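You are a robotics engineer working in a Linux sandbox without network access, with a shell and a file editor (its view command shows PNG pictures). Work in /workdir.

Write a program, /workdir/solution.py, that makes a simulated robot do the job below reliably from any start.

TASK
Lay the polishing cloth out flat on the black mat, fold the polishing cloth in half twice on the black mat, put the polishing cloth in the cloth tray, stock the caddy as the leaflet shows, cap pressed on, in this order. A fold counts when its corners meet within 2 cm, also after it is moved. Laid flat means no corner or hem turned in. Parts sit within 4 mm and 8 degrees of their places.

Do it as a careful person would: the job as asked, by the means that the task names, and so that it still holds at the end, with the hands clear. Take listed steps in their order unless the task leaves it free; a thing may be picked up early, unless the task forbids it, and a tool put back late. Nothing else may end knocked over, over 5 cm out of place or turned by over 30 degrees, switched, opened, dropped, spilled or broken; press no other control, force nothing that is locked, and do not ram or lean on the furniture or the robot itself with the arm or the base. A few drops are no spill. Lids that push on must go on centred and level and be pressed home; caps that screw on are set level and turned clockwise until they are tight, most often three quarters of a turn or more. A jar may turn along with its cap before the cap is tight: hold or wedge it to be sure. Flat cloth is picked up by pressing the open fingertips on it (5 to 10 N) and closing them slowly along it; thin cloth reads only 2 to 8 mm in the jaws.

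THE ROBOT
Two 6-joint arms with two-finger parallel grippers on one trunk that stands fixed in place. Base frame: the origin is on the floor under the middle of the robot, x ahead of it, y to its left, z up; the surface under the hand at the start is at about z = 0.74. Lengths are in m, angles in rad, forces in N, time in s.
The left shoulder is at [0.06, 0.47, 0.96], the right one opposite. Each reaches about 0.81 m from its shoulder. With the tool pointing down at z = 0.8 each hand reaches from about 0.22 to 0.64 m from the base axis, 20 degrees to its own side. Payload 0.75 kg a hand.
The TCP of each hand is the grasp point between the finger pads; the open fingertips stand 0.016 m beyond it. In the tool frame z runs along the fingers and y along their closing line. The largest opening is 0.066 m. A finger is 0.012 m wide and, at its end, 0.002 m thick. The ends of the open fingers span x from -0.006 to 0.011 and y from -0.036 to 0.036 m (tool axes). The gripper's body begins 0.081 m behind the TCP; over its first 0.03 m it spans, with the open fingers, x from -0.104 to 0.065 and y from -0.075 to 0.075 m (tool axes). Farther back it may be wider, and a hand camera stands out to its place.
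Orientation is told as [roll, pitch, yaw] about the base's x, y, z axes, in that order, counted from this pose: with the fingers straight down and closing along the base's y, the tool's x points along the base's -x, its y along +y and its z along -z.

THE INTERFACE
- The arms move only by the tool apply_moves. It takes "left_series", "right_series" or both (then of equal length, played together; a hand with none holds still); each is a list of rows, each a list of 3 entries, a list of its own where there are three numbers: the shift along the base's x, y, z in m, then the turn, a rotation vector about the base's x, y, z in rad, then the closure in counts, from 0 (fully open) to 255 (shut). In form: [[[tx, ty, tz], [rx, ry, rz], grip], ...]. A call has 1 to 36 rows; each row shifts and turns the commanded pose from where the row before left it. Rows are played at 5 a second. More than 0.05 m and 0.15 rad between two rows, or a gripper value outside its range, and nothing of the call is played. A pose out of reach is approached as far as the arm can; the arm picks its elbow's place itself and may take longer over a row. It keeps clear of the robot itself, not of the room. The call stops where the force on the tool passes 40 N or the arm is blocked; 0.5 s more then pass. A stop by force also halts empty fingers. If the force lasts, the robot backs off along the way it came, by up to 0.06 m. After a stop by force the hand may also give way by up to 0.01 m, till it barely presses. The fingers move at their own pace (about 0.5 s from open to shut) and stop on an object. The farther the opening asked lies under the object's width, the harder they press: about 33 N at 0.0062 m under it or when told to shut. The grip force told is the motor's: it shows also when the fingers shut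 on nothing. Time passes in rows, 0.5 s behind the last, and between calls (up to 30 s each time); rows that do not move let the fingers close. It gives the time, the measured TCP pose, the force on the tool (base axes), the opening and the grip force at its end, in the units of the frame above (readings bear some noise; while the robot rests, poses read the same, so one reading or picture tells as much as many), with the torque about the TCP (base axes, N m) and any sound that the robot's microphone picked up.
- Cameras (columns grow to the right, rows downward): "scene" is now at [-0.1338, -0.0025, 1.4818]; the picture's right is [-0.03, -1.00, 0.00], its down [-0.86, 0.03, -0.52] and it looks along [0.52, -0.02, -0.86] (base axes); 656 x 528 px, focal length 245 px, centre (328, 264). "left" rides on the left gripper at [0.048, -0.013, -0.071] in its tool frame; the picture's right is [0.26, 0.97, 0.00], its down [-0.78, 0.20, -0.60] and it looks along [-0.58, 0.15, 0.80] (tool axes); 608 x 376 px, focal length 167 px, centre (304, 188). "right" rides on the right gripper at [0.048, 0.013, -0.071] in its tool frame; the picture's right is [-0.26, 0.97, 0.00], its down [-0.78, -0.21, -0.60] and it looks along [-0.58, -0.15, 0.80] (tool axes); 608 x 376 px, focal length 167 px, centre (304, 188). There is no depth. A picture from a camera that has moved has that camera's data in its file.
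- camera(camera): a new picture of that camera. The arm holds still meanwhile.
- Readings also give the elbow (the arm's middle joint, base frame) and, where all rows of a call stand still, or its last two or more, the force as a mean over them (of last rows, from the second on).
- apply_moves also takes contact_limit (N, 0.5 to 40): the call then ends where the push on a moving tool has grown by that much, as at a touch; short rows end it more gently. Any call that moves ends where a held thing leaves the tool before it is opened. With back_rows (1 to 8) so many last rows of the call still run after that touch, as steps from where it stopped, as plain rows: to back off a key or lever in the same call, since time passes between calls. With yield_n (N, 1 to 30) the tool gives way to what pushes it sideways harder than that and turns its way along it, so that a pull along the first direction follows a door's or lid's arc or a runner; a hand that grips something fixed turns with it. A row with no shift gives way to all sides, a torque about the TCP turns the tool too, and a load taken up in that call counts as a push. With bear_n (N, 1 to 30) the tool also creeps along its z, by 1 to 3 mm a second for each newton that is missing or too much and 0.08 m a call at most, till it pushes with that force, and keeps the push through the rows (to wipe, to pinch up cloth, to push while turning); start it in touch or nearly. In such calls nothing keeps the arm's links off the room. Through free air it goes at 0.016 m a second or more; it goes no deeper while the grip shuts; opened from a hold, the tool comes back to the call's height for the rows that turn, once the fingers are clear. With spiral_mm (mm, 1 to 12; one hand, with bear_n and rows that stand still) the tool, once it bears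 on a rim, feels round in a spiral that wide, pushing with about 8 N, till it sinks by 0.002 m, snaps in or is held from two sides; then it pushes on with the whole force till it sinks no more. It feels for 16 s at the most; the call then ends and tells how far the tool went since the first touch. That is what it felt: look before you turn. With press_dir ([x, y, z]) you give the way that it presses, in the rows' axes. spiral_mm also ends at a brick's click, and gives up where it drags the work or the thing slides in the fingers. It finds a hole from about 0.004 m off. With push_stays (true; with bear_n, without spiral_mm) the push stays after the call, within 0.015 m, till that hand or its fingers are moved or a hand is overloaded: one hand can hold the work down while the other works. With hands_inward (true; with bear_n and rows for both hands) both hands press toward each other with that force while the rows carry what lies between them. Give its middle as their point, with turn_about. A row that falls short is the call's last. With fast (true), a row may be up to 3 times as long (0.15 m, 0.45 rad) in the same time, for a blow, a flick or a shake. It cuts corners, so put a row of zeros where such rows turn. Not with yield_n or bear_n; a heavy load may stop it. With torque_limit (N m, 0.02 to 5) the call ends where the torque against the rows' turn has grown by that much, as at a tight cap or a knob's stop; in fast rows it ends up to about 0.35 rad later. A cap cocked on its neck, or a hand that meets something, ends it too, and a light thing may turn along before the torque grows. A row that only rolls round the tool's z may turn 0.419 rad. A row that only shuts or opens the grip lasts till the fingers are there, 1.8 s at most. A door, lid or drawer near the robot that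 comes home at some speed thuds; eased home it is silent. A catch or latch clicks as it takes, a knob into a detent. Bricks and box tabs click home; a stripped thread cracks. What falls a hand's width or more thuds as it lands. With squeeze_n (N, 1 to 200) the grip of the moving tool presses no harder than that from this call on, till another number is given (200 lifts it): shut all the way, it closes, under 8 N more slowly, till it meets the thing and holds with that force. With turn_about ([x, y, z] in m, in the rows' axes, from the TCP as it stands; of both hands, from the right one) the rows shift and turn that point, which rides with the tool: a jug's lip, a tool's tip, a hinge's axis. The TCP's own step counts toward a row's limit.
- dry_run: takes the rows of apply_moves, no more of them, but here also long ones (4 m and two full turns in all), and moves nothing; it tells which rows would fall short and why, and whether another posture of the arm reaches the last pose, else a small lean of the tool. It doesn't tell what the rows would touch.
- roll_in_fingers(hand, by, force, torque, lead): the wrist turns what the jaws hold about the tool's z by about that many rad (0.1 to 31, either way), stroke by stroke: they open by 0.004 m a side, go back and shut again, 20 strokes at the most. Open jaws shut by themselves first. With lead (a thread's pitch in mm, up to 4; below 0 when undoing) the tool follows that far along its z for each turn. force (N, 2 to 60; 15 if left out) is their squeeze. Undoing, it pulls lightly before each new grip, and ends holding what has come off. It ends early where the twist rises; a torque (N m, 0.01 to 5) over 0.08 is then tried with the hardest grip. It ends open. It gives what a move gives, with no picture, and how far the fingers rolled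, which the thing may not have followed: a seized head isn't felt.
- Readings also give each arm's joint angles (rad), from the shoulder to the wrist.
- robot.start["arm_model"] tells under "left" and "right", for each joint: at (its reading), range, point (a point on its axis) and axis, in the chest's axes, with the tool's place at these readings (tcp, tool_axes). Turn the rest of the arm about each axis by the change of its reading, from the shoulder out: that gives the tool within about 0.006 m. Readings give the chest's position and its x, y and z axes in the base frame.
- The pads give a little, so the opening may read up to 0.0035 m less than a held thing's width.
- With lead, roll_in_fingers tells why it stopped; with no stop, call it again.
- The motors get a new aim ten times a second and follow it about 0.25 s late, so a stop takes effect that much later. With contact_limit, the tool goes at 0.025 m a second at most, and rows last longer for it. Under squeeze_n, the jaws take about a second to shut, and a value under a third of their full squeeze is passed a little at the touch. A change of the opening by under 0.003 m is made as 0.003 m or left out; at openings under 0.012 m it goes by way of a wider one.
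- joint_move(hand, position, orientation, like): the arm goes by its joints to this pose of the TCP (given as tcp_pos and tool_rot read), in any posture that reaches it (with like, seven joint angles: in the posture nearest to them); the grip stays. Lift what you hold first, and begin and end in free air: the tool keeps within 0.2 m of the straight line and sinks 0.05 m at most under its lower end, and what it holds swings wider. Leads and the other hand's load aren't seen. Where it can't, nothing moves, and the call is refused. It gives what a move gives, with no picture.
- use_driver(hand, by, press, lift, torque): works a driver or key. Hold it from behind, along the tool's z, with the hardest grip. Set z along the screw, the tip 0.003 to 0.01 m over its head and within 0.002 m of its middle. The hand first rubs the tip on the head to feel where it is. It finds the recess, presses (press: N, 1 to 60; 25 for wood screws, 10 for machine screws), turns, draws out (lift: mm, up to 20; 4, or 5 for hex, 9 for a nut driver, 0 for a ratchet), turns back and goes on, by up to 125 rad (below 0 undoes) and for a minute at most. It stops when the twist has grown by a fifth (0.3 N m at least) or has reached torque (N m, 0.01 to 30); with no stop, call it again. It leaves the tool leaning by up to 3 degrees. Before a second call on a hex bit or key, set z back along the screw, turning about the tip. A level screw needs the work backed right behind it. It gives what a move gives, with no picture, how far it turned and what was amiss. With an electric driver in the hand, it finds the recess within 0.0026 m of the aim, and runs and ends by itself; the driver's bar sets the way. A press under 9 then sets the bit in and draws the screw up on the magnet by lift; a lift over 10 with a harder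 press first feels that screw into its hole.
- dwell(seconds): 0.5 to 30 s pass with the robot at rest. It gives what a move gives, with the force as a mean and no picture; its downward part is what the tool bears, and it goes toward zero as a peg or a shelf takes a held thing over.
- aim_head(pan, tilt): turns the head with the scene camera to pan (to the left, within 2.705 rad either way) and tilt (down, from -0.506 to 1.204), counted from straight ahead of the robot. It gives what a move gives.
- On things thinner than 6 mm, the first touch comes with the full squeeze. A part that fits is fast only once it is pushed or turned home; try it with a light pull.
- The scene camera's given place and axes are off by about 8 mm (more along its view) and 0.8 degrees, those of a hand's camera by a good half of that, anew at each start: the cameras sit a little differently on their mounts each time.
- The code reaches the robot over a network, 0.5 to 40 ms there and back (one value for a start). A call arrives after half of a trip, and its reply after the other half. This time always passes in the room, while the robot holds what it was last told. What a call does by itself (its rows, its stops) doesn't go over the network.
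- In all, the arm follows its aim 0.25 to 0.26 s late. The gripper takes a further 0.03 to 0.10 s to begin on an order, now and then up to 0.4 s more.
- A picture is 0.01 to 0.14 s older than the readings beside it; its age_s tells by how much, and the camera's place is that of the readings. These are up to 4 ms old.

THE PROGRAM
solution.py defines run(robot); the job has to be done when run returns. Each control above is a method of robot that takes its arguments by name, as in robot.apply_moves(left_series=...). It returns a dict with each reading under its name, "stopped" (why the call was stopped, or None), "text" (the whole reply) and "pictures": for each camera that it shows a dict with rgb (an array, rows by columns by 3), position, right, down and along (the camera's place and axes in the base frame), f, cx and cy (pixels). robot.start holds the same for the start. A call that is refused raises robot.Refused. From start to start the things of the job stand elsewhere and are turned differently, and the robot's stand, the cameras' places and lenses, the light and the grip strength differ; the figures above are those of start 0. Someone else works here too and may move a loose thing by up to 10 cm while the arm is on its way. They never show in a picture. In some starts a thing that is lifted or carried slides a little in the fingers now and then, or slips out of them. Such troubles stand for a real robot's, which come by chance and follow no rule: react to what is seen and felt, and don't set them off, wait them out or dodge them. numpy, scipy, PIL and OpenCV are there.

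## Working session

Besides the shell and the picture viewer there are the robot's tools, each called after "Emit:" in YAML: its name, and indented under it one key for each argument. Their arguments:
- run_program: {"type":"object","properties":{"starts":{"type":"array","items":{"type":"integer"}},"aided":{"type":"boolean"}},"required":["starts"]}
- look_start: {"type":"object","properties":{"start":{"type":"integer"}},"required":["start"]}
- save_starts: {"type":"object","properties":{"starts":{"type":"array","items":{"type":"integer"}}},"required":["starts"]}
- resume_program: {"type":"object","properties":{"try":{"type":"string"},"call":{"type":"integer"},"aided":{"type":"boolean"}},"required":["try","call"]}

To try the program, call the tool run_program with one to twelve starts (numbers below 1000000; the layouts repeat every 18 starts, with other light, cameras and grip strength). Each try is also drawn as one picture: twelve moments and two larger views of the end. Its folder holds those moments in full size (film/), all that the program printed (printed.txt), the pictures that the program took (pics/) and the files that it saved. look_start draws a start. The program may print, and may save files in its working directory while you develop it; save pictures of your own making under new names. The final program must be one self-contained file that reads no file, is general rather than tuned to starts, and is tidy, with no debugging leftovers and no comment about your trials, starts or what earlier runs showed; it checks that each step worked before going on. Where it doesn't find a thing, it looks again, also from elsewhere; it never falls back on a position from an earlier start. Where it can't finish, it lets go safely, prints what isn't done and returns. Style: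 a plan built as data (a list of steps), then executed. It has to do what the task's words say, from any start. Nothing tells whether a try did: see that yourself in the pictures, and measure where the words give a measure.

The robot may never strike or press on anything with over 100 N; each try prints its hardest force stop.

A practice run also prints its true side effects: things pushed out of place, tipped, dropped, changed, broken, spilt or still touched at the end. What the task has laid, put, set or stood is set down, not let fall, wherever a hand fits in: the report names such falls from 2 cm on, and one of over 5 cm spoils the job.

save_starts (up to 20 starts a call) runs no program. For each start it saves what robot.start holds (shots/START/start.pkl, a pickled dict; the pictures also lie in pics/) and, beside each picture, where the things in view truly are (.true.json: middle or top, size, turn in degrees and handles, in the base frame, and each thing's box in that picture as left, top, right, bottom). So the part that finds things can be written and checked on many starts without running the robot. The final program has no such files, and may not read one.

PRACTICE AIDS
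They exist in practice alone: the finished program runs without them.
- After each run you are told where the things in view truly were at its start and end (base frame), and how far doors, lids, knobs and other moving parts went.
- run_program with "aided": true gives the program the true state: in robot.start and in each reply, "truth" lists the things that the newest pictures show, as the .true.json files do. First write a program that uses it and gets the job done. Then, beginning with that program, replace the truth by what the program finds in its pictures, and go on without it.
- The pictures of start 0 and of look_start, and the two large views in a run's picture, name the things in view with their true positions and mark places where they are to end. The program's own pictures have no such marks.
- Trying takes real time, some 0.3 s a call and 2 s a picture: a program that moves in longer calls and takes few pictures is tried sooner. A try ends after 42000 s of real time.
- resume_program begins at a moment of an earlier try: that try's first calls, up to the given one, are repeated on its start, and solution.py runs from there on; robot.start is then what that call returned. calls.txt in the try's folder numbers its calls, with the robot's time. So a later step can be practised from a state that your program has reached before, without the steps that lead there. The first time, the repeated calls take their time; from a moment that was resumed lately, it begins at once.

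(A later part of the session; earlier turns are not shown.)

```bash
cd /workdir; cat dev/src/20_calib.py dev/src/25_survey.py dev/src/30_see.py
```

```text
# ---------------------------------------------------------------- cameras

class View:
    """A picture with the true place of its camera."""

    def __init__(self, rig, arm, picture):
        self.rig, self.arm = rig, arm
        self.rgb = np.asarray(picture["rgb"])
        self.f, self.centre = picture["f"], np.array([picture["cx"], picture["cy"]]) - 0.5
        self.given = np.asarray(picture["position"], float), picture_axes(picture)
        if arm:
            axes = self.given[1] @ arm.mount[1].T
            self.joints = arm.refine(arm.joints, self.given[0] - axes @ arm.mount[0], axes)
            self.width = arm.width
        self.place, self.axes = self.pose()

    def pose(self, error=None):
        if self.arm:
            return self.arm.camera_pose(self.joints, error)
        e = self.rig.scene_error if error is None else error
        return self.given[0] + e[:3], turn(e[3:]) @ self.given[1]

    def pixels(self, points):
        c = (np.asarray(points) - self.place) @ self.axes
        return self.centre + self.f * c[..., :2] / np.maximum(c[..., 2:], 1e-3)

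    def rays(self, pixels):
        c = (np.asarray(pixels, float) - self.centre) / self.f
        return np.concatenate([c, np.ones_like(c[..., :1])], -1) @ self.axes.T

    def on_level(self, pixels, z):
        d = self.rays(pixels)
        return self.place + d * (z - self.place[2]) / np.minimum(d[..., 2:], -1e-3)

    def shows(self, pixels, margin=2):
        size = np.array(self.rgb.shape[1::-1])
        return ((pixels >= margin) & (pixels < size - 1 - margin)).all(-1)


def sample(image, pixels):
    return ndimage.map_coordinates(image, [pixels[..., 1], pixels[..., 0]], order=1, mode="nearest")


def edge_points(channel, strength, blur=1.0):
    """Places of steepest rise, finer than a pixel, with the way of the rise."""
    smooth = cv2.GaussianBlur(channel.astype(np.float32), (0, 0), blur)
    slope = np.dstack([cv2.Sobel(smooth, cv2.CV_32F, 1, 0), cv2.Sobel(smooth, cv2.CV_32F, 0, 1)]) / 8
    size = np.linalg.norm(slope, axis=2)
    v, u = np.nonzero(size[4:-4, 4:-4] > strength)
    v, u = v + 4, u + 4
    points, normals, peak = np.c_[u, v].astype(float), slope[v, u] / size[v, u, None], size[v, u]
    before, after = sample(size, points - normals), sample(size, points + normals)
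    points += normals * (0.5 * (before - after) / np.minimum(before - 2 * peak + after, -1e-6))[:, None]
    keep = (peak > before) & (peak >= after)
    return points[keep], normals[keep]


def colours_at(rgb, pixels):
    smooth = cv2.GaussianBlur(rgb.astype(np.float32), (0, 0), 0.8)
    return np.stack([sample(smooth[..., k], pixels) for k in range(3)], -1)


def is_green(c):
    return (c[..., 1] > 1.22 * c[..., 0]) & (c[..., 1] > 1.15 * c[..., 2])


def table_outline(view, hidden=None):
    """Where the green top ends: pixels, the way into the green, and whether it meets the mat."""
    rgb = view.rgb.astype(np.float32)
    points, normals = edge_points(rgb[..., 1] - rgb[..., 0], 3.0)
    inner, outer = colours_at(rgb, points + 3 * normals), colours_at(rgb, points - 3 * normals)
    keep = is_green(inner) & (outer[:, 1] < 1.15 * outer[:, 0])
    if hidden is not None:
        keep &= sample(hidden.astype(np.float32), points) < 0.5
    dark = (outer.max(1) < 0.95 * inner[:, 1]) & (outer[:, 2] > 0.72 * outer[:, 0])
    return points[keep], normals[keep], dark[keep]


class Room:
    """The mat and the table's edges: x, y, yaw of the mat; near, far, right, left, yaw of the top."""

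    def __init__(self, numbers):
        self.numbers = np.array(numbers, float)
        x, y, self.mat_yaw, self.near, self.far, self.right, self.left, yaw = self.numbers
        self.mat = np.array([x, y, MAT_TOP])
        square = np.array([[-1, -1, 0], [1, -1, 0], [1, 1, 0], [-1, 1, 0]]) * MAT_SIDE / 2
        self.mat_corners = self.mat + square @ rot_z(self.mat_yaw).T
        self.top_corners = np.array([[self.near, self.right, TABLE], [self.near, self.left, TABLE],
                                     [self.far, self.left, TABLE], [self.far, self.right, TABLE]]) @ rot_z(yaw).T

    def edges(self):
        rings = self.mat_corners, self.top_corners
        return np.concatenate(rings), np.concatenate([np.roll(r, -1, 0) for r in rings])

    def mat_margin(self, points):
        """How far inside the mat's edge the points lie."""
        local = (np.asarray(points)[..., :2] - self.mat[:2]) @ rot_z(self.mat_yaw)[:2, :2]
        return MAT_SIDE / 2 - np.abs(local).max(-1)


def edge_planes(room, pose):
    """The room's edges as the camera sees them: both ends, and the plane through them."""
    a, b = ((ends - pose[0]) @ pose[1] for ends in room.edges())
    planes = np.cross(a, b)
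    return a, b, planes / np.hypot(planes[:, 0], planes[:, 1])[:, None]


def match_edges(view, outline, room, pose, gate):
    """Pairs outline points with the room's edges: their rays, the edges' numbers, their weights."""
    points, normals, dark = outline
    rays = np.c_[points - view.centre, np.full(len(points), view.f)]
    a, b, planes = edge_planes(room, pose)
    fits = ((rays @ np.cross(planes, a).T > 0) & (rays @ np.cross(b, planes).T > 0)
            & (normals @ planes[:, :2].T > 0.95))
    fits[:, :4] &= dark[:, None]
    miss = np.where(fits, np.abs(rays @ planes.T), np.inf)
    keep = miss.min(1) < gate
    edge, miss = miss.argmin(1)[keep], miss.min(1)[keep]
    crowd = np.maximum(np.bincount(edge, minlength=8)[edge] / 40, 1)
    return rays[keep], edge, 1 / np.sqrt(crowd * (1 + (3 * miss / gate) ** 2))


def rough_room(view):
    """First idea of the mat and the table from the head's picture."""
    points, normals, dark = table_outline(view)
    places = view.on_level(points, TABLE)
    ways = view.on_level(points + normals, TABLE) - places
    ways /= np.linalg.norm(ways, axis=1, keepdims=True)

    def line(axis, sign, chosen):
        values = places[chosen & (sign * ways[:, axis] > 0.8) & (np.abs(places).max(1) < 1.5), axis]
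        if len(values) < 20:
            raise Failed("the table's edges are not in view")
        return values[np.argmax([(np.abs(values - v) < 0.012).sum() for v in values])]

    every = np.ones(len(points), bool)
    near, right, left = line(0, 1, places[:, 0] < 0.4), line(1, 1, ~dark), line(1, -1, places[:, 1] > 0.3)
    far = line(0, -1, every & (places[:, 0] > 0.8))
    rim = dark & (places[:, 0] > near + 0.012) & (places[:, 1] > right + 0.03) & (places[:, 1] < left - 0.03)
    best = None
    for yaw in np.radians(np.arange(-44, 46, 2)):
        local, local_ways = places[rim] @ rot_z(yaw), ways[rim] @ rot_z(yaw)
        middle, votes = np.zeros(3), 0
        for axis in (0, 1):
            along = np.abs(local_ways[:, axis]) > 0.9
            guesses = local[along, axis] - np.sign(local_ways[along, axis]) * MAT_SIDE / 2
            if len(guesses):
                support = (np.abs(guesses[:, None] - guesses) < 0.005).sum(1)
                middle[axis], votes = guesses[support.argmax()], votes + support.max()
        if best is None or votes > best[0]:
            best = votes, rot_z(yaw) @ middle, yaw
    if best[0] < 80:
        raise Failed("the mat is not in view")
    return Room([best[1][0], best[1][1], best[2], near, far, right, left, 0.0])


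def adjust(rig, room, views, outlines, gates):
    """Fits the cameras' and arms' errors and the room to the edges in all the pictures."""
    spans = {None: slice(8, 14), rig.left: slice(14, 31), rig.right: slice(31, 48)}
    state = np.r_[room.numbers, rig.scene_error, rig.left.error, rig.right.error]
    prior = np.r_[room.numbers, np.zeros(40)]
    spread = np.r_[[0.05] * 8, [0.008] * 3, [0.014] * 3, ARM_ERROR_SPREAD, ARM_ERROR_SPREAD]
    for gate in gates:
        normal, pull = np.diag(spread ** -2.0), (prior - state) / spread ** 2
        found = {}
        for view, outline in zip(views, outlines):
            span = spans[view.arm]
            rays, edge, weight = match_edges(view, outline, Room(state[:8]), view.pose(state[span]), gate)
            weight = weight * min(1.0, 4 / gate)

            def miss(s):
                return weight * np.einsum("ij,ij->i", rays, edge_planes(Room(s[:8]), view.pose(s[span]))[2][edge])

            now, free = miss(state), np.r_[0:8, span]
            slope = np.stack([(miss(state + d) - now) / 1e-6 for d in 1e-6 * np.eye(48)[free]], 1)
            normal[np.ix_(free, free)] += slope.T @ slope
            pull[free] -= slope.T @ now
            found.setdefault(view.arm, []).append(len(edge) / max(len(outline[0]), 1))
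        state = state + np.linalg.solve(normal, pull)
    rig.scene_error, rig.left.error, rig.right.error = (state[span] for span in spans.values())
    for view in views:
        view.place, view.axes = view.pose()
    return Room(state[:8]), {arm: float(np.mean(shares)) for arm, shares in found.items()}


def finger_shadow(views):
    """Pixels that are dark in all of a hand's pictures."""
    brightest = np.max([cv2.blur(view.rgb[..., 1], (3, 3)) for view in views], 0)
    return cv2.dilate((brightest < 0.45 * np.percentile(brightest, 75)).astype(np.uint8), np.ones((7, 7))) > 0


# ---------------------------------------------------------------- the job's state

# For the left hand, mirrored for the right: x, y, z, yaw from outward, lean, spin.
SURVEY_POSES = (
    (0.36, 0.16, 0.98, -0.1, -0.25, 0.0),
    (0.33, 0.15, 0.93, -0.2, 0.35, 1.0),
    (0.44, 0.13, 0.93, 0.5, 0.10, 2.1),
    (0.53, 0.17, 0.95, -0.7, 0.30, 0.6),
    (0.55, 0.30, 0.94, 0.1, 0.00, -0.9),
    (0.47, 0.20, 0.92, -0.1, 0.45, -2.1),
    (0.38, 0.33, 0.95, -0.8, 0.20, -0.3),
    (0.30, 0.22, 0.96, 0.6, 0.15, -0.7),
)


class Job:
    """The rig and what is known of the room and the things."""

    def __init__(self, robot):
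        self.rig = Rig(robot)
        self.room = None

    def rest_pose(self, arm):
        return np.array([0.2, arm.side * 0.44, 1.03]), tool_axes(-arm.side * 0.2)

    def park(self, *arms):
        """Lifts the hands and takes them out of the head's view of the table."""
        arms = arms or self.rig.arms.values()
        away = [arm for arm in arms if np.linalg.norm(arm.place - self.rest_pose(arm)[0]) > 0.04]
        low = {arm: [arm.within_reach(at_height(arm.tip, 0.9), arm.pose[1])]
               for arm in away if arm.tip[2] < 0.88}
        if low:
            self.rig.follow(low, 0.035)
        if away:
            self.rig.swing({arm: self.rest_pose(arm) for arm in away})

    def overview(self):
        self.park()
        return self.rig.look()


def survey(job):
    """Calibrates cameras and arms on the edges of the mat and the table."""
    rig = job.rig
    rig.call("aim_head", pan=0.0, tilt=0.95)
    scene = job.overview()
    room = rough_room(scene)
    room, _ = adjust(rig, room, [scene], [table_outline(scene)], (10, 6, 4))
    taken = {arm: [] for arm in rig.arms.values()}
    for x, y, z, yaw, lean, spin in SURVEY_POSES:
        goals = {}
        for arm in taken:
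            place = np.array([x, arm.side * y, z])
            axes = tool_axes(arm.outward(place) + arm.side * yaw, lean) @ rot_z(arm.side * spin)
            goals[arm] = place, axes
        rig.swing(goals)
        rig.call("dwell", seconds=0.5)
        for arm, views in taken.items():
            views.append(rig.look(arm))
    views, outlines = [scene], [table_outline(scene)]
    for own in taken.values():
        hidden = finger_shadow(own)
        views += own
        outlines += [table_outline(view, hidden) for view in own]
    job.room, shares = adjust(rig, room, views, outlines, (30, 25, 20, 14, 10, 6, 4, 3, 2, 2, 1.5))
    if min(shares.values()) < 0.25:
        raise Failed("the pictures of the mat and the table do not agree")


# ---------------------------------------------------------------- seeing the things

TRAY_SIDE = 0.22
TRAY_FLOOR = TABLE + 0.004
TRAY_RIM = TABLE + 0.024


class Plan:
    """A picture redrawn as seen from above, on one level."""

    def __init__(self, view, z, low, high, step=0.001):
        self.low, self.step, self.z = np.asarray(low, float)[:2], step, z
        xs, ys = (np.arange(low[k], high[k], step) for k in (0, 1))
        self.places = np.dstack(np.meshgrid(xs, ys, [z], indexing="ij"))
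        pixels = view.pixels(self.places).astype(np.float32)
        self.seen = view.shows(pixels) & ((self.places - view.place) @ view.axes[:, 2] > 0.01)
        self.rgb = cv2.remap(view.rgb, pixels, None, cv2.INTER_CUBIC).astype(np.float32)
        self.rgb[~self.seen] = 0

    def outline(self, mask):
        contours, _ = cv2.findContours(mask.astype(np.uint8), cv2.RETR_EXTERNAL, cv2.CHAIN_APPROX_NONE)
        contour = max(contours, key=cv2.contourArea)[:, 0, ::-1]
        return np.c_[self.low + self.step * contour, np.full(len(contour), self.z)]

    def at(self, image, points):
        cells = (np.asarray(points)[..., :2] - self.low) / self.step
        return ndimage.map_coordinates(image.astype(np.float32), np.moveaxis(cells, -1, 0), order=1)


def table_plan(view, room, z, step=0.001):
    return Plan(view, z, (room.near - 0.01, room.right), (room.far - 0.12, room.left + 0.08), step)


def blobs(mask, least):
    """The mask's connected parts of at least `least` pixels, largest first."""
    count, labels, stats, _ = cv2.connectedComponentsWithStats(mask.astype(np.uint8))
    order = sorted(range(1, count), key=lambda k: -stats[k, 4])
    return [labels == k for k in order if stats[k, 4] >= least]


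def is_yellow(c):
    r, g, b = c[..., 0], c[..., 1], c[..., 2]
    return (g > 0.64 * r) & (g < 1.08 * r) & (b < 0.47 * g) & (r > 40)


def is_white(c):
    return (c[..., 2] > 0.55 * c[..., 0]) & (c[..., 1] < 1.08 * c[..., 0]) & (c[..., 1] > 0.78 * c[..., 0]) & (c[..., 1] > 95)


def box_around(points):
    """The least rectangle round level points: middle, yaw of its first side, and sides."""
    (x, y), sides, angle = cv2.minAreaRect((points[:, :2] * 1000).astype(np.float32))
    return np.array([x / 1000, y / 1000, points[0, 2]]), np.radians(angle), np.array(sides) / 1000


@dataclass
class Tip:
    """A corner of the cloth's outline, the ways of its two edges, and how unlike a hem's corner it is."""
    place: np.ndarray
    ways: list
    doubt: float
    blunt: float


class Cloth:
    """The cloth's outline from above. Its corners run near left, near right, far right, far left."""

    def __init__(self, view, room, z=MAT_TOP + 0.001):
        self.plan = plan = table_plan(view, room, z)
        parts = blobs(is_yellow(plan.rgb), 4000)
        if not parts:
            raise Failed("the cloth is not in view")
        tint = np.minimum(plan.rgb[..., 0], plan.rgb[..., 1]) - plan.rgb[..., 2]
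        rim = cv2.dilate(parts[0].astype(np.uint8), np.ones((5, 5))) > 0
        core = cv2.erode(parts[0].astype(np.uint8), np.ones((7, 7))) > 0
        self.mask = ndimage.binary_fill_holes(blobs(core | rim & (tint > 0.48 * np.median(tint[parts[0]])), 1)[0])
        self.outline = plan.outline(self.mask)
        self.area = self.mask.sum() * plan.step ** 2
        self.middle = plan.places[self.mask].mean(0)
        self.centre, yaw, sides = box_around(self.outline)
        quarter = int(np.round(yaw / (np.pi / 2)))
        self.yaw, self.sides = yaw - quarter * np.pi / 2, np.roll(sides, quarter)
        self.ahead, self.leftward = heading(self.yaw), heading(self.yaw + np.pi / 2)
        self.depth = ndimage.distance_transform_edt(self.mask) * plan.step
        if self.area < OPEN_AREA:
            self.yaw = room.mat_yaw
        diagonals = quarters(self.yaw) + np.roll(quarters(self.yaw), 1, 0)
        self.corners = np.array([self.outline[np.argmax(self.outline @ d)] + 0.001 * d for d in diagonals])

    @property
    def is_flat(self):
        """All four corners are out, and no hem is turned in."""
        edges = np.roll(self.corners, -1, 0) - self.corners
        lengths = np.linalg.norm(edges, axis=1)
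        inside = np.abs(np.cross(self.outline[:, None] - self.corners, edges)[..., 2] / lengths).min(1)
        square = [tip.place for tip in self.tips() if tip.doubt < 1.6]
        return (lengths.min() > 0.285 and self.area > 0.086 and inside.max() < 0.016
                and all(any(apart(corner, place) < 0.01 for place in square) for corner in self.corners))

    def tips(self):
        """Points of the outline that look like a corner of the hem."""
        smooth = ndimage.gaussian_filter1d(self.outline, 1.5, axis=0, mode="wrap")
        run = np.r_[0.0, np.cumsum(np.linalg.norm(np.diff(smooth, axis=0), axis=1))]
        ring = np.stack([np.interp(np.arange(0.0, run[-1], 0.001), run, c) for c in smooth.T], 1)
        back, on = np.roll(ring, 24, 0) - ring, np.roll(ring, -24, 0) - ring
        sense = np.sign(np.cross(ring, np.roll(ring, -1, 0))[:, 2].sum())
        angles = np.arctan2(sense * np.cross(on, back)[:, 2], (on * back).sum(1)) % (2 * np.pi)
        tips = []
        for k in np.nonzero((angles == ndimage.minimum_filter1d(angles, 41, mode="wrap")) & (angles < 2.25))[0]:
            legs = [ring[(k + side * np.arange(7, 38)) % len(ring)] for side in (-1, 1)]
            ways = [unit(leg[-8:].mean(0) - leg[:8].mean(0)) for leg in legs]
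            bent = sum(np.std(np.cross(leg, way)[:, 2]) for leg, way in zip(legs, ways))
            doubt = abs(np.arccos(np.clip(ways[0] @ ways[1], -1, 1)) - np.pi / 2) / 0.35 + bent / 0.002
            steps = np.linalg.lstsq(np.c_[ways[0], -ways[1]], legs[1].mean(0) - legs[0].mean(0), rcond=None)[0]
            blunt = np.linalg.norm(ring - legs[0].mean(0) - steps[0] * ways[0], axis=1).min()
            tips.append(Tip(ring[k] - 0.002 * unit(ways[0] + ways[1]), ways, doubt, blunt))
        return tips

    def free_mat(self, room, beyond=0.0):
        """For each place of the plan, how far it is from the mat's edge and from other things."""
        plan = self.plan
        inside = room.mat_margin(plan.places) > 0
        bare = inside & ~ndimage.binary_dilation(self.mask, iterations=5)
        bright = plan.rgb.max(-1)
        things = ndimage.binary_opening(bare & (bright > 1.9 * np.percentile(bright[bare], 30)), iterations=3)
        things |= ndimage.binary_opening(~inside & ~self.mask & is_white(plan.rgb), iterations=3)
        return ndimage.distance_transform_edt((room.mat_margin(plan.places) > -beyond) & ~things) * plan.step

    def rim(self, start, way):
        """Where a line from a point in the cloth leaves it."""
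        line = start + np.arange(0.0, 0.45, 0.001)[:, None] * way
        return line[np.nonzero(self.plan.at(self.mask, line) > 0.5)[0].max(initial=0)]




def find_tray(view, room):
    """The tray's middle on its floor, and its yaw."""
    plan = Plan(view, TRAY_RIM, (room.near - 0.01, room.right + 0.01), (0.7, room.mat[1]), 0.002)
    white = ndimage.binary_fill_holes(ndimage.binary_closing(is_white(plan.rgb), iterations=2))
    for part in blobs(cv2.morphologyEx(white.astype(np.uint8), cv2.MORPH_OPEN, np.ones((21, 21))), 8000):
        middle, yaw, sides = box_around(plan.outline(part))
        if np.abs(sides - TRAY_SIDE).max() < 0.03:
            return at_height(middle, TRAY_FLOOR), (yaw + np.pi / 4) % (np.pi / 2) - np.pi / 4
    raise Failed("the tray is not in view")
```

```bash
cd /workdir; cat dev/src/40_cloth.py; cat dev/dbg.py dev/xh.py dev/build.py
```

```text
# ---------------------------------------------------------------- handling the cloth

CLOTH_SIDE = 0.30
CLOTH_IN_JAWS = 0.0009
PINCH_OPENING = 0.048
PINCH_FORCE = [8.0]
DRAG_REACH = 0.69
STROKE_REACH = 0.71
FRONT = 0.29
OPEN_AREA = 0.07


@dataclass
class Hold:
    """A pinch: its place, the tool's yaw and lean, and what it costs the arm."""
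    arm: Arm
    point: np.ndarray
    yaw: float
    lean: float
    cost: float = 0.0

    def pose(self, height=0.0):
        axes = tool_axes(self.yaw, self.lean)
        return self.point + height * UP - axes @ FINGERTIP, axes

    def balls(self):
        return self.arm.balls(self.arm.inverse(*self.pose()), PINCH_OPENING)


def surface_under(room, point):
    return at_height(point, MAT_TOP if room.mat_margin(point) > -0.02 else TABLE)


def holds_at(arm, point, across, twist=0.0):
    """The ways to pinch at a point with the jaws closing about along `across`, best first."""
    holds = []
    for side, off, lean in itertools.product((-1, 1), np.unique([-twist, -twist / 2, 0.0, twist / 2, twist]),
                                             np.arange(-0.7, 0.75, 0.1)):
        hold = Hold(arm, point, bearing(across) + side * np.pi / 2 + off, lean)
        hold.cost = (max(arm.strain(hold.pose(h)) for h in (0.0, 0.03)) + 2 * abs(lean) + 2 * abs(off)
                     + 0.1 * abs(wrap(hold.yaw - arm.outward(point))))
        if np.isfinite(hold.cost):
            holds.append(hold)
    return sorted(holds, key=lambda hold: hold.cost)


def hold_pair(lefts, rights):
    """The best two pinches that keep the hands apart, with their cost."""
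    shapes = {id(hold): hold.balls() for hold in lefts[:40] + rights[:40]}
    for pair in sorted(itertools.product(lefts[:40], rights[:40]), key=lambda p: p[0].cost + p[1].cost):
        if gap_between(*(shapes[id(hold)] for hold in pair)) > 0.02:
            return list(pair), pair[0].cost + pair[1].cost
    return None, np.inf


def pinch(rig, holds, opening=PINCH_OPENING):
    """Presses the open fingertips on the cloth and gathers it between them."""
    for attempt in range(3):
        empty = [hold for hold in holds if attempt == 0 or hold.arm.width < CLOTH_IN_JAWS]
        for hold in empty:
            hold.arm.grip = closure(opening + 0.006 * attempt)
        if attempt == 0:
            rig.swing({h.arm: h.arm.within_reach(h.point + 0.09 * UP, h.pose()[1]) for h in holds})
        else:
            rig.follow({h.arm: [h.pose(0.025)] for h in empty}, 0.008)
        low = {hold.arm: hold.pose(0.007) for hold in empty}
        rig.follow({arm: [pose] for arm, pose in low.items()}, 0.018)
        rig.settle(low, 0.001, 3)
        rig.press(low, PINCH_FORCE[0] + 2 * attempt)
        rig.nudge({arm: 0 * UP for arm in low}, 255, rows=7)
        rig.ease(low)
        note('pinch', *[f'{h.arm.name[0]} w{h.arm.width * 1e3:.1f}' for h in empty])
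        if all(hold.arm.width > CLOTH_IN_JAWS for hold in holds):
            return
    rig.open_to([hold.arm for hold in holds], opening)
    raise Failed("the fingers did not pick the cloth up")


def carry(rig, routes, pace=0.018):
    """Takes the fingertips through their places and axes; the cloth must stay in the jaws."""
    for station in zip(*routes.values()):
        goals = {arm: [arm.within_reach(*pose)] for arm, pose in zip(routes, station)}
        for _ in range(3):
            stopped = rig.follow(goals, pace)
            if any(arm.width < CLOTH_IN_JAWS / 2 for arm in routes):
                raise Failed("the cloth slipped out of the fingers")
            if not stopped:
                break
            if "left the tool" not in stopped:
                raise Failed("a hand struck something")


def spread(rig, outward):
    """Lets go with the fingertips on the mat, so that they smooth the pinch out."""
    rig.press(outward, 5.0)
    rig.nudge({arm: way * PINCH_OPENING / 2 for arm, way in outward.items()}, closure(PINCH_OPENING), rows=5)
    rig.ease(outward)


def tauten(rig, most):
    """Parts the hands till the cloth between them is taut; gives their span."""
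    span = apart(rig.left.tip, rig.right.tip)
    while span < most:
        line = unit(at_height(rig.left.tip - rig.right.tip, 0.0))
        carry(rig, {arm: [(arm.tip + arm.side * 0.004 * line, arm.pose[1])] for arm in rig.arms.values()})
        before, span = span, apart(rig.left.tip, rig.right.tip)
        if span < before + 0.003 or (rig.right.force - rig.left.force) @ line > 2 * 6.0:
            break
    note('span', round(span, 3))
    return span


def hang_and_lay(rig, holds, turned, end, way, length):
    """Lifts the cloth till it hangs free, turns it, and draws it down along `way` till the middle
    of the hands is at `end`. Two hands keep it taut."""
    top = MAT_TOP + length + 0.04 + max(0.0, end[2] - MAT_TOP - 0.012)
    start = at_height(end - (length + 0.025) * way, top)
    middle = at_height(np.mean([hold.point for hold in holds], 0), top)
    spokes = [at_height(hold.point - middle, 0.0) for hold in holds]

    def go(stations, pace):
        carry(rig, {hold.arm: [(point + rot_z(angle) @ spoke, tool_axes(hold.yaw + angle, hold.lean))
                               for point, angle in stations] for hold, spoke in zip(holds, spokes)}, pace)

    go([(middle, 0.0)], 0.02)
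    if len(holds) == 2:
        span = tauten(rig, apart(*spokes) + 0.006)
        spokes = [span / 2 * unit(spoke) for spoke in spokes]
    shares = np.linspace(0, 1, 2 + int(abs(turned) / 0.3))[1:]
    go([(middle + share * (start - middle), share * turned) for share in shares], 0.02)
    rig.call("dwell", seconds=0.5); peek(rig)
    low = end - 0.008 * way + 0.014 * UP
    go([(point, turned) for point in np.linspace(start - 0.02 * UP, low, 3)] + [(end, turned)], 0.015)


def best_place(cloth, room, yaw):
    """Where on the mat the open cloth has most room."""
    free = cloth.free_mat(room)
    side = np.linspace(-1, 1, 31)
    border = np.r_[[(a, b, 0) for a in side for b in (-1, 1)], [(a, b, 0) for a in (-1, 1) for b in side]]
    border = border @ rot_z(yaw).T * CLOTH_SIDE / 2
    steps = np.arange(-0.06, 0.061, 0.005)
    places = room.mat + np.array([(x, y, 0.0) for x in steps for y in steps])
    clear = cloth.plan.at(free, places[:, None] + border).min(1)
    liked = room.mat + [-0.03, 0.0, 0.0]
    return places[np.argmax(np.minimum(clear, 0.03) - 0.1 * np.linalg.norm(places - liked, axis=1))]


def drag(job, cloth, goal):
    """Draws the cloth by its leading hem, raised so that it clears the mat's edge."""
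    rig, room = job.rig, job.room
    way = max(quarters(room.mat_yaw), key=lambda n: n @ (goal - cloth.middle))
    normal = max(quarters(cloth.yaw), key=lambda n: n @ way)
    point = surface_under(room, cloth.rim(cloth.middle, way) - 0.02 * normal)
    length = (goal - point) @ way + (0.0 if cloth.area > OPEN_AREA else CLOTH_SIDE / 2)
    options = []
    for arm in rig.arms.values():
        steps = [s for s in np.linspace(0, max(length, 0.05), 41) if apart(point + s * way, arm.shoulder) < DRAG_REACH]
        for hold in holds_at(arm, point, np.cross(UP, normal), 0.3)[:1] if steps else ():
            options.append((max(steps) - 0.02 * hold.cost, max(steps), hold))
    if not options:
        raise Failed("the cloth is out of reach")
    _, length, hold = max(options, key=lambda option: option[0])
    pinch(rig, [hold], 0.045)
    axes = tool_axes(hold.yaw)
    carry(rig, {hold.arm: [(at_height(point + share * length * way, MAT_TOP + height), axes)
                           for share, height in ((0.15, RAISE[0]), (0.7, RAISE[0]), (1.0, 0.01))]}, 0.02)
    spread(rig, {hold.arm: 0 * UP})
RAISE = [0.03]


def stroke_routes(lines):
    """Each hand's poses along its line, or None where they are out of reach or the hands would meet."""
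    if any(apart(point, arm.shoulder) > STROKE_REACH for arm, line in lines.items() for point in line):
        return None
    for yaws in itertools.product((0.0, 1.3, -1.3), repeat=2):
        if any(yaw and min(point[0] for point in line) < FRONT for yaw, line in zip(yaws, lines.values())):
            continue
        try:
            routes = {arm: [arm.within_reach(point, tool_axes(yaw)) for point in line]
                      for yaw, (arm, line) in zip(yaws, lines.items())}
        except Failed:
            continue
        shapes = [[arm.balls(arm.inverse(*pose), 0.0) for pose in route] for arm, route in routes.items()]
        if min(gap_between(a, b) for a, b in zip(*shapes)) > 0.02:
            return routes
    return None


def corner_strokes(job, cloth, goal):
    """Strokes that take the two corners that lag most toward their places round `goal`."""
    rig, room = job.rig, job.room
    normals = quarters(room.mat_yaw)
    wanted = goal + (normals + np.roll(normals, 1, 0)) * CLOTH_SIDE / 2
    lags = [(wanted - cloth.corners)[[k, (k + 1) % 4]].mean(0) @ normals[k] for k in range(4)]
    partly_off = room.mat_margin(cloth.corners[[0, 3]]).min() < -0.02 and lags[1] > 0.03
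    usable = cloth.plan.places[(cloth.depth > 0.011) & (cloth.free_mat(room, 0.02) > 0.028)]
    for k in [1] if partly_off else np.argsort(lags)[::-1][:2]:
        ends = [k, (k + 1) % 4]
        if not len(usable):
            break
        starts = np.array([at_height(usable[np.linalg.norm(usable - c, axis=1).argmin()], MAT_TOP)
                           for c in cloth.corners[ends]])
        offsets = (starts - at_height_all(cloth.corners[ends], MAT_TOP))
        if np.linalg.norm(offsets, axis=1).max() > 0.08:
            continue
        goals = wanted[ends] + offsets @ rot_z(room.mat_yaw - cloth.yaw).T
        if partly_off:
            goals += min(0.0, (starts[0] - goals[0]) @ normals[2]) * normals[2]
        for share, arms in itertools.product(np.arange(1.0, 0.19, -0.05), itertools.permutations(rig.arms.values())):
            routes = stroke_routes({arm: np.linspace(a, a + share * (b - a), 4) for arm, a, b in zip(arms, starts, goals)})
            if routes:
                note('edge', k, mm(lags), 'share %.2f' % share, mm(np.linalg.norm(offsets, axis=1)))
                return routes
    return None
def at_height_all(p, z): return np.c_[p[:, :2], np.full(len(p), z)]


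def stroke(rig, routes):
    """Presses the shut fingertips on the cloth and slides it with them."""
    for arm in routes:
        arm.grip = closure(0.004)
    rig.swing({arm: arm.within_reach(place + axes @ FINGERTIP + 0.08 * UP, axes)
               for arm, ((place, axes), *_) in routes.items()})
    low = {arm: (route[0][0] + 0.008 * UP, route[0][1]) for arm, route in routes.items()}
    rig.follow({arm: [pose] for arm, pose in low.items()}, 0.018)
    rig.settle(low, 0.0015, 2)
    rig.press(routes, 5.0)
    heights = {arm: (arm.place - route[0][0])[2] * UP for arm, route in routes.items()}
    stopped = rig.follow({arm: [(place + heights[arm], axes) for place, axes in route[1:]]
                          for arm, route in routes.items()}, 0.012, bear_n=3, press_dir=[0, 0, -1])
    note('stroke', mm([d[2] for d in heights.values()]), [(a.name[0], mm(a.place - r[-1][0])) for a, r in routes.items()])
    for arm in routes:
        arm.push = np.zeros(6)
    rig.nudge(dict.fromkeys(routes, 0.025 * UP))
    if stopped:
        raise Failed("a hand struck something")


def lay_flat(job):
    for attempt in range(MAXTRY[0]):
        cloth = Cloth(job.overview(), job.room)
        goal = best_place(cloth, job.room, job.room.mat_yaw)
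        on_mat = cloth.plan.at(cloth.free_mat(job.room), cloth.outline).min() > 0.006
        report(job, cloth, on_mat)
        if cloth.is_flat and on_mat and apart(cloth.centre, goal) < 0.02:
            return cloth
        try:
            if routes := corner_strokes(job, cloth, goal):
                stroke(job.rig, routes)
            else:
                drag(job, cloth, goal)
        except Failed as trouble:
            print("Laying the cloth out again:", trouble)
            let_cloth_go(job)
    raise Failed("the cloth does not lie flat")
MAXTRY = [8]


def let_cloth_go(job):
    """Lowers whatever cloth is in the jaws to the mat, and opens them."""
    rig = job.rig
    holding = [arm for arm in rig.arms.values() if arm.grip == 255 and arm.width > CLOTH_IN_JAWS / 2]
    if holding:
        rig.follow({arm: [arm.within_reach(at_height(arm.tip + [0.05, 0, 0], MAT_TOP + 0.025), arm.pose[1])]
                    for arm in holding}, 0.02)
    rig.open_to(rig.arms.values(), PINCH_OPENING)


def middle_holds(rig, cloth, inset, attitudes):
    """Pinches at both ends of the cloth's middle line; `attitudes` gives each hand's yaw and lean."""
    near_left, near_right, far_right, far_left = cloth.corners
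    sides = (near_left + far_left) / 2, (near_right + far_right) / 2
    line = unit(sides[0] - sides[1])
    return [Hold(arm, at_height(cloth.rim(side - 0.03 * arm.side * line, arm.side * line), MAT_TOP)
                 - inset * arm.side * line - 0.004 * np.cross(line, UP), bearing(line) - np.pi / 2 + yaw, lean)
            for arm, side, (yaw, lean) in zip(rig.arms.values(), sides, attitudes)]


def halves(rig, hold, inset):
    """How far the hem reaches from the shut fingers, toward the robot and away from it."""
    view, tip, lengths = rig.look(hold.arm), hold.arm.tip, []
    for way in (-1, 1):
        corner = tip + [way * 0.128, hold.arm.side * inset, 0.0]
        plan = Plan(view, MAT_TOP + 0.0015, corner - 0.06, corner + 0.06)
        parts = blobs(is_yellow(plan.rgb), 500)
        if not parts:
            return None
        outline = plan.outline(parts[0])
        lengths.append(way * (outline[np.argmax(outline @ [way, hold.arm.side, 0.0])] - tip)[0])
    return lengths


def fold(job, cloth, inset, attitudes, end, way):
    """Both hands take the cloth's middle line up and lay the hanging halves down on each other."""
    rig = job.rig
    holds = middle_holds(rig, cloth, inset, attitudes)
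    pinch(rig, holds)
    measure(job, holds, inset)
    turned = wrap(bearing(way) + np.pi / 2 - bearing(holds[0].point - holds[1].point))
    turned = (turned + np.pi / 4) % np.pi - np.pi / 4
    hang_and_lay(rig, holds, turned, at_height(end, MAT_TOP + 0.012), way, CLOTH_SIDE / 2 - PINCH_OPENING / 2)
    rig.open_to(rig.arms.values(), 0.03)


def fold_once(job, cloth):
    _, right, ahead, _ = quarters(job.room.mat_yaw)
    end = np.array([job.room.mat[0] - 0.02, min(cloth.centre[1] - 0.07, -0.14), 0.0])
    fold(job, cloth, 0.022, ((-np.pi / 2, 0.35), (-np.pi / 2, 0.2)), end, right)


def fold_again(job, cloth):
    _, _, ahead, _ = quarters(job.room.mat_yaw)
    fold(job, cloth, 0.018, ((-np.pi / 2, 0.6), (np.pi / 2, 0.6)), cloth.centre + 0.04 * ahead, ahead)
import pickle, time, os
np.set_printoptions(precision=4, suppress=True, linewidth=170)
TRUTH = {}
NCALL = [0]
def note_truth(r):
    for t in r.get('truth') or []:
        TRUTH[t['name'] + ('*' if 'top' in t else '')] = t
class Spy:
    def __init__(self, robot):
        self.robot, self.start, self.Refused = robot, robot.start, robot.Refused
        note_truth(robot.start)
    def __getattr__(self, name):
        def f(**kw):
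            r = getattr(self.robot, name)(**kw)
            NCALL[0] += 1
            note_truth(r)
            if r.get('stopped'): print('   [call %d stopped: %s]' % (NCALL[0], str(r['stopped'])[:150]))
            return r
        return f
def mine(job, p):
    m = TRUTH['black mat*']['top']
    return job.room.mat + (np.asarray(p) - m) @ rot_z(job.room.mat_yaw).T
def cloth_truth(job, tag=''):
    t = TRUTH['polishing cloth']
    c = mine(job, t['own_corners'])
    print(tag, 'call', NCALL[0], 'open', t['lies_open'], 'top', t['top_z'], 'corners', np.round(c, 3).tolist(), 'clock %.0f' % (time.time() - T0))
    return c
def save_state(job):
    r = job.rig
    d = {k: v for k, v in vars(job).items() if k not in ('rig', 'room')}
    pickle.dump((job.room.numbers, r.scene_error, {h: (a.error, a.mount, a.lead, a.grip) for h, a in r.arms.items()}, TRUTH, NCALL[0]), open('state%d.pkl' % NCALL[0], 'wb'))
def load_state(robot, path):
    room, se, arms, tr, NCALL[0] = pickle.load(open(path, 'rb'))
    TRUTH.update(tr)
    rb = Spy(robot)
    st = dict(pickle.load(open('/workdir/shots/0/start.pkl', 'rb')))
    real = rb.start
    rb.start = st
    job = Job(rb)
    job.room, job.rig.scene_error = Room(room), se
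    for h, a in job.rig.arms.items():
        a.error, a.mount, a.lead, a.grip = arms[h]
        if 'left_width' in real: a.read(real)
    job.rig.call('dwell', seconds=0.5)
    return job
T0 = time.time()
def run(robot):
    import traceback
    try: main(robot)
    except Exception as e:
        print('ERR', repr(e), [f'{f.name}:{f.lineno}' for f in traceback.extract_tb(e.__traceback__)][1:])
def mm(v): return (np.asarray(v) * 1e3).round().astype(int).tolist()
def note(*a): print(' ', *a)
PEEK = [False]
def peek(rig):
    if PEEK[0]:
        rig.look(); print('   corners', [mm(np.array(c) - [0, 0, .742]) for c in TRUTH['polishing cloth']['own_corners']])
def variant():
    for i in range(100):
        try:
            os.close(os.open('/workdir/v/lock%d' % i, os.O_CREAT | os.O_EXCL)); return i
        except FileExistsError: pass
def tip_pose(tip, axes): return tip - axes @ FINGERTIP, axes
import sys,glob
src=''.join(open(f).read() for f in sorted(glob.glob('/workdir/dev/src/*.py')))
open('/workdir/dev/lib.py','w').write(src)
if len(sys.argv)>1:
    extra=''.join('\n\n'+open('/workdir/dev/'+a).read() for a in sys.argv[1:] if a!='final')
    open('/workdir/solution.py','w').write(src.rstrip('\n')+'\n'+extra)
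```

```bash
cd /workdir; cat dev/x17.py dev/x19.py dev/x21.py; cat dev/x16.py; cat dev/mix.py dev/hs.py dev/zoom.py
```

```text
def report(job, cl, on_mat): pass
def truth(job): return mine(job, TRUTH['polishing cloth']['own_corners'])
def order(job):
    c = truth(job); m = c.mean(0)
    return [int(np.argmax((c - m) @ d)) for d in ([-1, 1, 0], [-1, -1, 0], [1, -1, 0], [1, 1, 0])]
def trace(job, o, tag):
    job.rig.look(job.rig.left); job.rig.look(job.rig.right); c = truth(job)[o]; r = job.rig
    print(tag, 'L', mm(c[3] - c[0]), 'R', mm(c[2] - c[1]), mm(c[0] - r.left.tip)[::2], mm([r.left.tip[2] - MAT_TOP, r.right.tip[2] - MAT_TOP]))
def lay2(job, o, holds, x0, stations):
    rig = job.rig
    top = MAT_TOP + .166
    middle = at_height(np.mean([h.point for h in holds], 0), top)
    spokes = [at_height(h.point - middle, 0.0) for h in holds]
    def go(points, pace): carry(rig, {h.arm: [(p + s, tool_axes(h.yaw, h.lean)) for p in points] for h, s in zip(holds, spokes)}, pace)
    go([middle], .02)
    span = tauten(rig, apart(*spokes) + 0.006); spokes = [span / 2 * unit(s) for s in spokes]
    go([np.array([x0, middle[1], top])], .02); rig.call('dwell', seconds=1.0); trace(job, o, 'hang')
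    for dx, z in stations:
        go([np.array([x0 + dx / 1e3, middle[1], MAT_TOP + z / 1e3])], .015); trace(job, o, f'{dx},{z}')
    rig.open_to(rig.arms.values(), 0.03)
def main(robot):
    V = variant()
    A = [(0, 150), (60, 132), (120, 112), (170, 85), (220, 48), (260, 14)]
    x0, st = ((.295, A), (.56, [(-a, b) for a, b in A]))[V]
    job = load_state(robot, '/workdir/runs/020_start5/state82.pkl'); rig = job.rig
    cl = Cloth(job.overview(), job.room); o = order(job); c0 = truth(job)[o]
    holds = middle_holds(rig, cl, .022, ((-np.pi / 2, .35), (np.pi / 2, .35)))
    for h in holds: h.point = h.point + [0.008, 0, 0]
    pinch(rig, holds)
    lay2(job, o, holds, x0, st)
    job.park(); trace(job, o, 'free'); print(TRUTH['polishing cloth']['top_z']); save_state(job)
def report(job, cl, on_mat): pass
def truth(job): return mine(job, TRUTH['polishing cloth']['own_corners'])
def trace(job, tag, hands=False):
    r = job.rig
    if hands: r.look(r.left); r.look(r.right)
    r.look(); c = truth(job)
    print(tag, [mm(p - c.mean(0)) for p in c], 'worst', mm(max(np.linalg.norm(a - b) for a in c for b in c)))
def lay3(job, holds, turned, end, way):
    rig = job.rig
    top = MAT_TOP + .17
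    middle = at_height(np.mean([h.point for h in holds], 0), top)
    spokes = [at_height(h.point - middle, 0.0) for h in holds]
    def go(st, pace): carry(rig, {h.arm: [(p + rot_z(a) @ s, tool_axes(h.yaw + a, h.lean)) for p, a in st] for h, s in zip(holds, spokes)}, pace)
    go([(middle, 0)], .02)
    if len(holds) > 1: span = tauten(rig, apart(*spokes) + 0.004); spokes = [span / 2 * unit(s) for s in spokes]
    trace(job, 'hang', True)
    start = at_height(end - .26 * way, top)
    go([(middle + np.clip(2 * s - 1, 0, 1) * (start - middle), min(1, 1.5 * s) * turned) for s in np.linspace(0, 1, 7)[1:]], .02)
    for b, z in ((260, 150), (200, 132), (140, 112), (90, 85), (40, 48), (0, 16)):
        go([(at_height(end - b / 1e3 * way, MAT_TOP + z / 1e3), turned)], .015)
        if b in (140, 0): trace(job, b, b > 0)
    rig.open_to([h.arm for h in holds], 0.03)
def main(robot):
    V = variant(); op, F, two = ((.048, 8, 1), (.052, 14, 1), (.05, 12, 0))[V]; PINCH_FORCE[0] = F; print(op, F, two)
    job = load_state(robot, '/workdir/runs/032_start5/state124.pkl'); rig = job.rig
    cl = Cloth(job.overview(), job.room); c0 = truth(job)
    near, far = cl.corners[:2, 0].mean(), cl.corners[2:, 0].mean(); y0 = c0[:, 1].mean()
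    if two: holds = [Hold(rig.left, np.array([far - .022 - .087, y0, MAT_TOP + .001]), 0.0, .58), Hold(rig.right, np.array([far - .022, y0, MAT_TOP + .001]), 0.0, -.12)]
    else: holds = [Hold(rig.right, np.array([far - .068, y0, MAT_TOP + .001]), 0.0, 0)]
    pinch(rig, holds, op); rig.look(); print('moved', mm((truth(job) - c0)[:, 1]))
    lay3(job, holds, -np.pi / 2, np.array([.30, -.10, 0]), np.array([-1., 0, 0]))
    job.park(); trace(job, 'free'); print(TRUTH['polishing cloth']['top_z']); save_state(job)
def report(job, cl, on_mat): pass
def truth(job): return mine(job, TRUTH['polishing cloth']['own_corners'])
def trace(job, tag, way=np.array([-1., 0, 0])):
    job.rig.look(); c = truth(job)[[3, 0, 1, 2]]; d = c - c.mean(0)
    print(tag, 'len', mm(d @ -way), 'lat', mm(d @ np.cross(UP, way)), 'worst', mm(max(np.linalg.norm(a - b) for a in c for b in c)))
def wedge(job, arm, nose, out, yaw, inner, outer, force, thick):
    rig = job.rig; opening = inner + outer
    axes = turn(np.cross(UP, out) * np.arcsin(thick * .6 / opening)) @ tool_axes(yaw)
    p = at_height(nose + (outer - inner) / 2 * out, MAT_TOP + thick * .7)
    pose = lambda z: (p + z * UP - axes @ FINGERTIP, axes)
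    arm.grip = closure(opening)
    rig.swing({arm: pose(.06)})
    low = {arm: pose(.007)}
    rig.follow({arm: [low[arm]]}, .018); rig.settle(low, .001, 3)
    rig.press(low, force); rig.look(arm)
    rig.nudge({arm: 0 * UP}, 255, rows=7); rig.ease(low); rig.look(arm)
    print('off', mm(arm.tip - p), 'w%.1f' % (arm.width * 1e3))
A = ((260, 150), (200, 132), (140, 112), (90, 85), (40, 48), (0, 16))
B = ((280, 145), (180, 125), (120, 105), (0, 16))
C = ((260, 150), (200, 125), (150, 95), (110, 60), (70, 30), (0, 16))
D = ((160, 150), (130, 125), (0, 16))
def main(robot):
    job = load_state(robot, '/workdir/runs/036_start5/state158.pkl'); rig = job.rig; R = rig.right
    view = job.overview(); cl = Cloth(view, job.room); c0 = truth(job); trace(job, 'before')
    out = np.array([-1., 0, 0]); nose = cl.rim(cl.middle, out); print(mm(nose), mm(cl.corners[:, :2]))
    wedge(job, R, nose + [.003, 0, 0], out, -np.pi / 2, .034, .012, 8, .0046); trace(job, 'picked')
    ax = tool_axes(-np.pi / 2); top = MAT_TOP + .18
    carry(rig, {R: [(at_height(R.tip + [.06, 0, 0], top), ax)]}); trace(job, 'hang'); print(mm(truth(job)[[3, 0, 1, 2], 2] - R.tip[2]))
    for name, prof, sg, pace in (('A', A, -1, .015), ('A', A, 1, .015), ('B', B, -1, .015), ('C', C, -1, .015), ('D', D, -1, .015), ('A fast', A, -1, .045)):
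        way = np.array([sg, 0., 0]); end = np.array([.30 if sg < 0 else .57, -.12, 0])
        carry(rig, {R: [(at_height(end - prof[0][0] / 1e3 * way, top), ax)]}, .025)
        rig.follow({R: [R.within_reach(at_height(end - b / 1e3 * way, MAT_TOP + z / 1e3), ax) for b, z in prof]}, pace)
        trace(job, f'{name} {sg} w{R.width * 1e3:.1f}', way)
        carry(rig, {R: [(at_height(R.tip - .06 * way, top), ax)]}, .025)
    tray, yaw = find_tray(view, job.room); way = heading(yaw + np.pi); ax = tool_axes(yaw - np.pi / 2); end = tray + .078 * way
    carry(rig, {R: [(at_height(end - .165 * way, top + .02), ax)] + [(at_height(end - b / 1e3 * way, TRAY_FLOOR + z / 1e3), ax) for b, z in ((165, 150), (130, 125), (0, 20))]}, .015)
    trace(job, 'tray', way); rig.open_to([R], .024); job.park(); trace(job, 'free', way); save_state(job)
def report(job, cl, on_mat): save_state(job)
def truth(job): return mine(job, TRUTH['polishing cloth']['own_corners'])
def gaps(job, tag, lim=0.1):
    t = TRUTH['polishing cloth']; c = truth(job)
    P = [(i, j) for i in range(4) for j in range(i) if np.linalg.norm(c[i] - c[j]) < lim]
    worst = max([np.linalg.norm(c[i] - c[j]) for i, j in P] or [9])
    print(tag, NCALL[0], t['top_z'], 'WORST', mm(worst), [mm(c[i] - c[j])[:2] for i, j in P] if len(P) < 4 else [mm(p - c.mean(0))[:2] for p in c]); save_state(job)
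def measure(job, holds, inset):
    out = []
    for h in holds:
        L = halves(job.rig, h, inset); c = truth(job); tip = h.arm.tip
        own = c[np.abs(c[:, 1] - tip[1]) < 0.07]
        out.append((mm(L) if L else None, mm(np.sort(own[:, 0] - tip[0]))))
    print('  halves', *out)
def to_tray(job, cl, view, V):
    rig = job.rig; R = rig.right
    tray, yaw = find_tray(view, job.room)
    nl, nr, fr, fl = cl.corners
    if V % 3 == 0:
        out = unit(nl - fr); p = nl - 0.042 * out; across = out; length = 0.15; lead = 0.106 - 0.025
    elif V % 3 == 1:
        out = unit(nl + nr - fl - fr); p = cl.rim(cl.middle, out) - 0.036 * out; across = out; length = 0.095; lead = 0.075 - 0.02
    else:
        out = unit(fl + fr - nl - nr); p = cl.rim(cl.middle, out) - 0.03 * out; across = out; length = 0.10; lead = 0.075 - 0.015
    hold = holds_at(R, at_height(p, MAT_TOP + .002), across)[0]
    pinch(rig, [hold])
    turned = yaw - cl.yaw
    way = rot_z(turned) @ out
    hang_and_lay(rig, [hold], turned, tray + lead * way + 0.022 * UP, way, length)
    rig.follow({R: [(R.place - 0.01 * UP, R.pose[1])]})
    rig.open_to([R], 0.03)
def main(robot):
    global note
    V = variant(); print('variant', V % 3)
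    job = Job(Spy(robot)); rig = job.rig
    keep, note = note, lambda *a: None
    survey(job)
    cl = lay_flat(job); note = keep
    fold_once(job, cl)
    cl = Cloth(job.overview(), job.room); gaps(job, 'fold1')
    fold_again(job, cl)
    view = job.overview(); cl = Cloth(view, job.room); gaps(job, 'fold2')
    to_tray(job, cl, view, V)
    job.overview(); gaps(job, 'tray')
# mix.py RUN[,RUN] n [cols] [skip]: the last n pictures (scene cropped to mat+tray), skipping names containing `skip`
import sys,cv2,numpy as np,glob,json
cols=int(sys.argv[3]) if len(sys.argv)>3 else 4; skip=sys.argv[4].split(',') if len(sys.argv)>4 else []
fs=[f for r in sys.argv[1].split(',') for f in sorted([f for f in glob.glob(f'/workdir/runs/{r}/pics/*.png') if not any(s in f for s in skip)],key=lambda f:int(f.split('/')[-1].split('_')[0]))[-int(sys.argv[2]):]]
ims=[];W=min(460,1840//cols);H=W*3//4
for f in fs:
    im=cv2.imread(f)
    if 'scene' in f:
        j=json.load(open(f[:-3]+'json'));s=j['f']/245
        c=np.array([0.40,-0.19,0.78])-j['position'];z=c@j['along'];u=int(328+j['f']*(c@j['right'])/z);v=int(264+j['f']*(c@j['down'])/z)
        w,h=int(100*s),int(75*s);im=im[v-h:v+h,u-w:u+w]
    else: im=np.ascontiguousarray(im[::-1,::-1][:,54:554])
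    im=cv2.resize(im,(W,H),interpolation=cv2.INTER_CUBIC);cv2.putText(im,f.split('/')[3][:3]+'/'+f.split('/')[3][9:]+':'+f.split('/')[-1][:5],(4,16),0,0.5,(0,0,255),2);ims.append(im)
while len(ims)%cols: ims.append(ims[0]*0)
cv2.imwrite('/workdir/v/a.png',np.vstack([np.hstack(ims[i:i+cols]) for i in range(0,len(ims),cols)]))
# hs.py RUN side [cols] [i j]: hand pictures of one side, cropped
import sys,glob,cv2,numpy as np,os
cols=int(sys.argv[3]) if len(sys.argv)>3 else 4
fs=[f for r in sys.argv[1].split(',') for s in sys.argv[2].split(',') for f in sorted(glob.glob(f'/workdir/runs/{r}/pics/*{s}.png'),key=lambda f:int(os.path.basename(f).split('_')[0]))[slice(*map(int,sys.argv[4:6])) if len(sys.argv)>5 else slice(None)]]
ims=[]
for f in fs:
    im=np.ascontiguousarray(cv2.imread(f)[::-1,::-1][90:330,110:498]); im=cv2.resize(im,(465,288))
    cv2.putText(im,os.path.basename(f)[:5],(4,16),0,0.5,(0,0,255),2);ims.append(im)
while len(ims)%cols: ims.append(ims[0]*0)
cv2.imwrite('/workdir/v/a.png',np.vstack([np.hstack(ims[i:i+cols]) for i in range(0,len(ims),cols)]));print(len(fs))
import sys,glob,cv2,numpy as np,os,json
# zoom.py run first last [cols]: scene pictures cropped to the mat
d=sys.argv[1];lo,hi=int(sys.argv[2]),int(sys.argv[3]);cols=int(sys.argv[4]) if len(sys.argv)>4 else 4
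fs=[f for r in d.split(',') for f in sorted(glob.glob(f'/workdir/runs/{r}/pics/*.png'),key=lambda f:int(os.path.basename(f).split('_')[0])) if lo<=int(os.path.basename(f).split('_')[0])<=hi]
ims=[];W,H=420,330
for f in fs:
    im=cv2.imread(f)
    if 'scene' in f:
        j=json.load(open(f[:-3]+'json'));s=j['f']/245
        c=np.array([0.42,-0.07,0.8])-j['position'];z=c@j['along'];u=int(328+j['f']*(c@j['right'])/z);v=int(264+j['f']*(c@j['down'])/z)
        w,h=int(76*s),int(60*s);im=im[max(v-h,0):v+h,max(u-w,0):u+w]
    else: im=np.ascontiguousarray(im[::-1,::-1][:,64:544])
    im=cv2.resize(im,(W,H),interpolation=cv2.INTER_CUBIC)
    cv2.putText(im,f.split('/')[3][9:]+':'+os.path.basename(f)[:5],(4,16),0,0.5,(0,0,255),2);ims.append(im)
while len(ims)%cols: ims.append(np.zeros((H,W,3),np.uint8))
cv2.imwrite('/workdir/v/a.png',np.vstack([np.hstack(ims[i:i+cols]) for i in range(0,len(ims),cols)]));print(len(fs))
```

```bash
cd /workdir; python3 dev/mix.py 037_start5,038_start5 10 5; cat runs/037_start5/printed.txt runs/038_start5/printed.txt runs/036_start5/printed.txt | cut -c1-220
```

```text
0.048 8 1
   [call 135 stopped: stopped in row 6 (left hand): the held thing left the tool; the commanded pose is now the measured one]
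  pinch l w3.2 r w2.2
moved [-17, 20, 36, -19]
  span 0.086
hang [[-29, 25, -16], [-19, -13, -16], [44, -15, 23], [4, 4, 9]] worst 92
140 [[26, 20, 0], [17, 32, 0], [-43, -35, 0], [0, -18, 0]] worst 91
0 [[24, 22, 0], [15, 38, 0], [-30, -34, 0], [-9, -26, 0]] worst 85
free [[24, 21, 0], [15, 37, 0], [-31, -33, 0], [-8, -25, 0]] worst 84
0.776
0.052 14 1
  pinch l w3.0 r w3.6
moved [-19, 19, 37, -19]
  span 0.087
hang [[-4, 17, -9], [-3, -17, -6], [17, -17, 13], [-11, 16, 0]] worst 46
140 [[23, 5, -1], [-26, -2, -1], [-22, -15, 0], [24, 12, 0]] worst 53
0 [[8, -5, 3], [-3, 12, -4], [-12, -9, -5], [6, 2, 6]] worst 23
free [[8, -6, 2], [-2, 12, -3], [-13, -8, -3], [7, 2, 6]] worst 24
0.769
0.05 12 0
  pinch r w8.3
moved [-21, 17, 16, -25]
hang [[3, 8, -7], [8, -11, 1], [5, -22, 4], [-17, 25, 2]] worst 52
140 [[6, -3, 0], [-6, -2, 0], [-17, -6, 0], [16, 10, 0]] worst 37
0 [[6, -3, 0], [-2, -2, 0], [-10, -6, -1], [7, 12, 3]] worst 25
free [[8, -1, 0], [-1, 1, -1], [-9, -3, -1], [2, 3, 3]] worst 17
0.776
```

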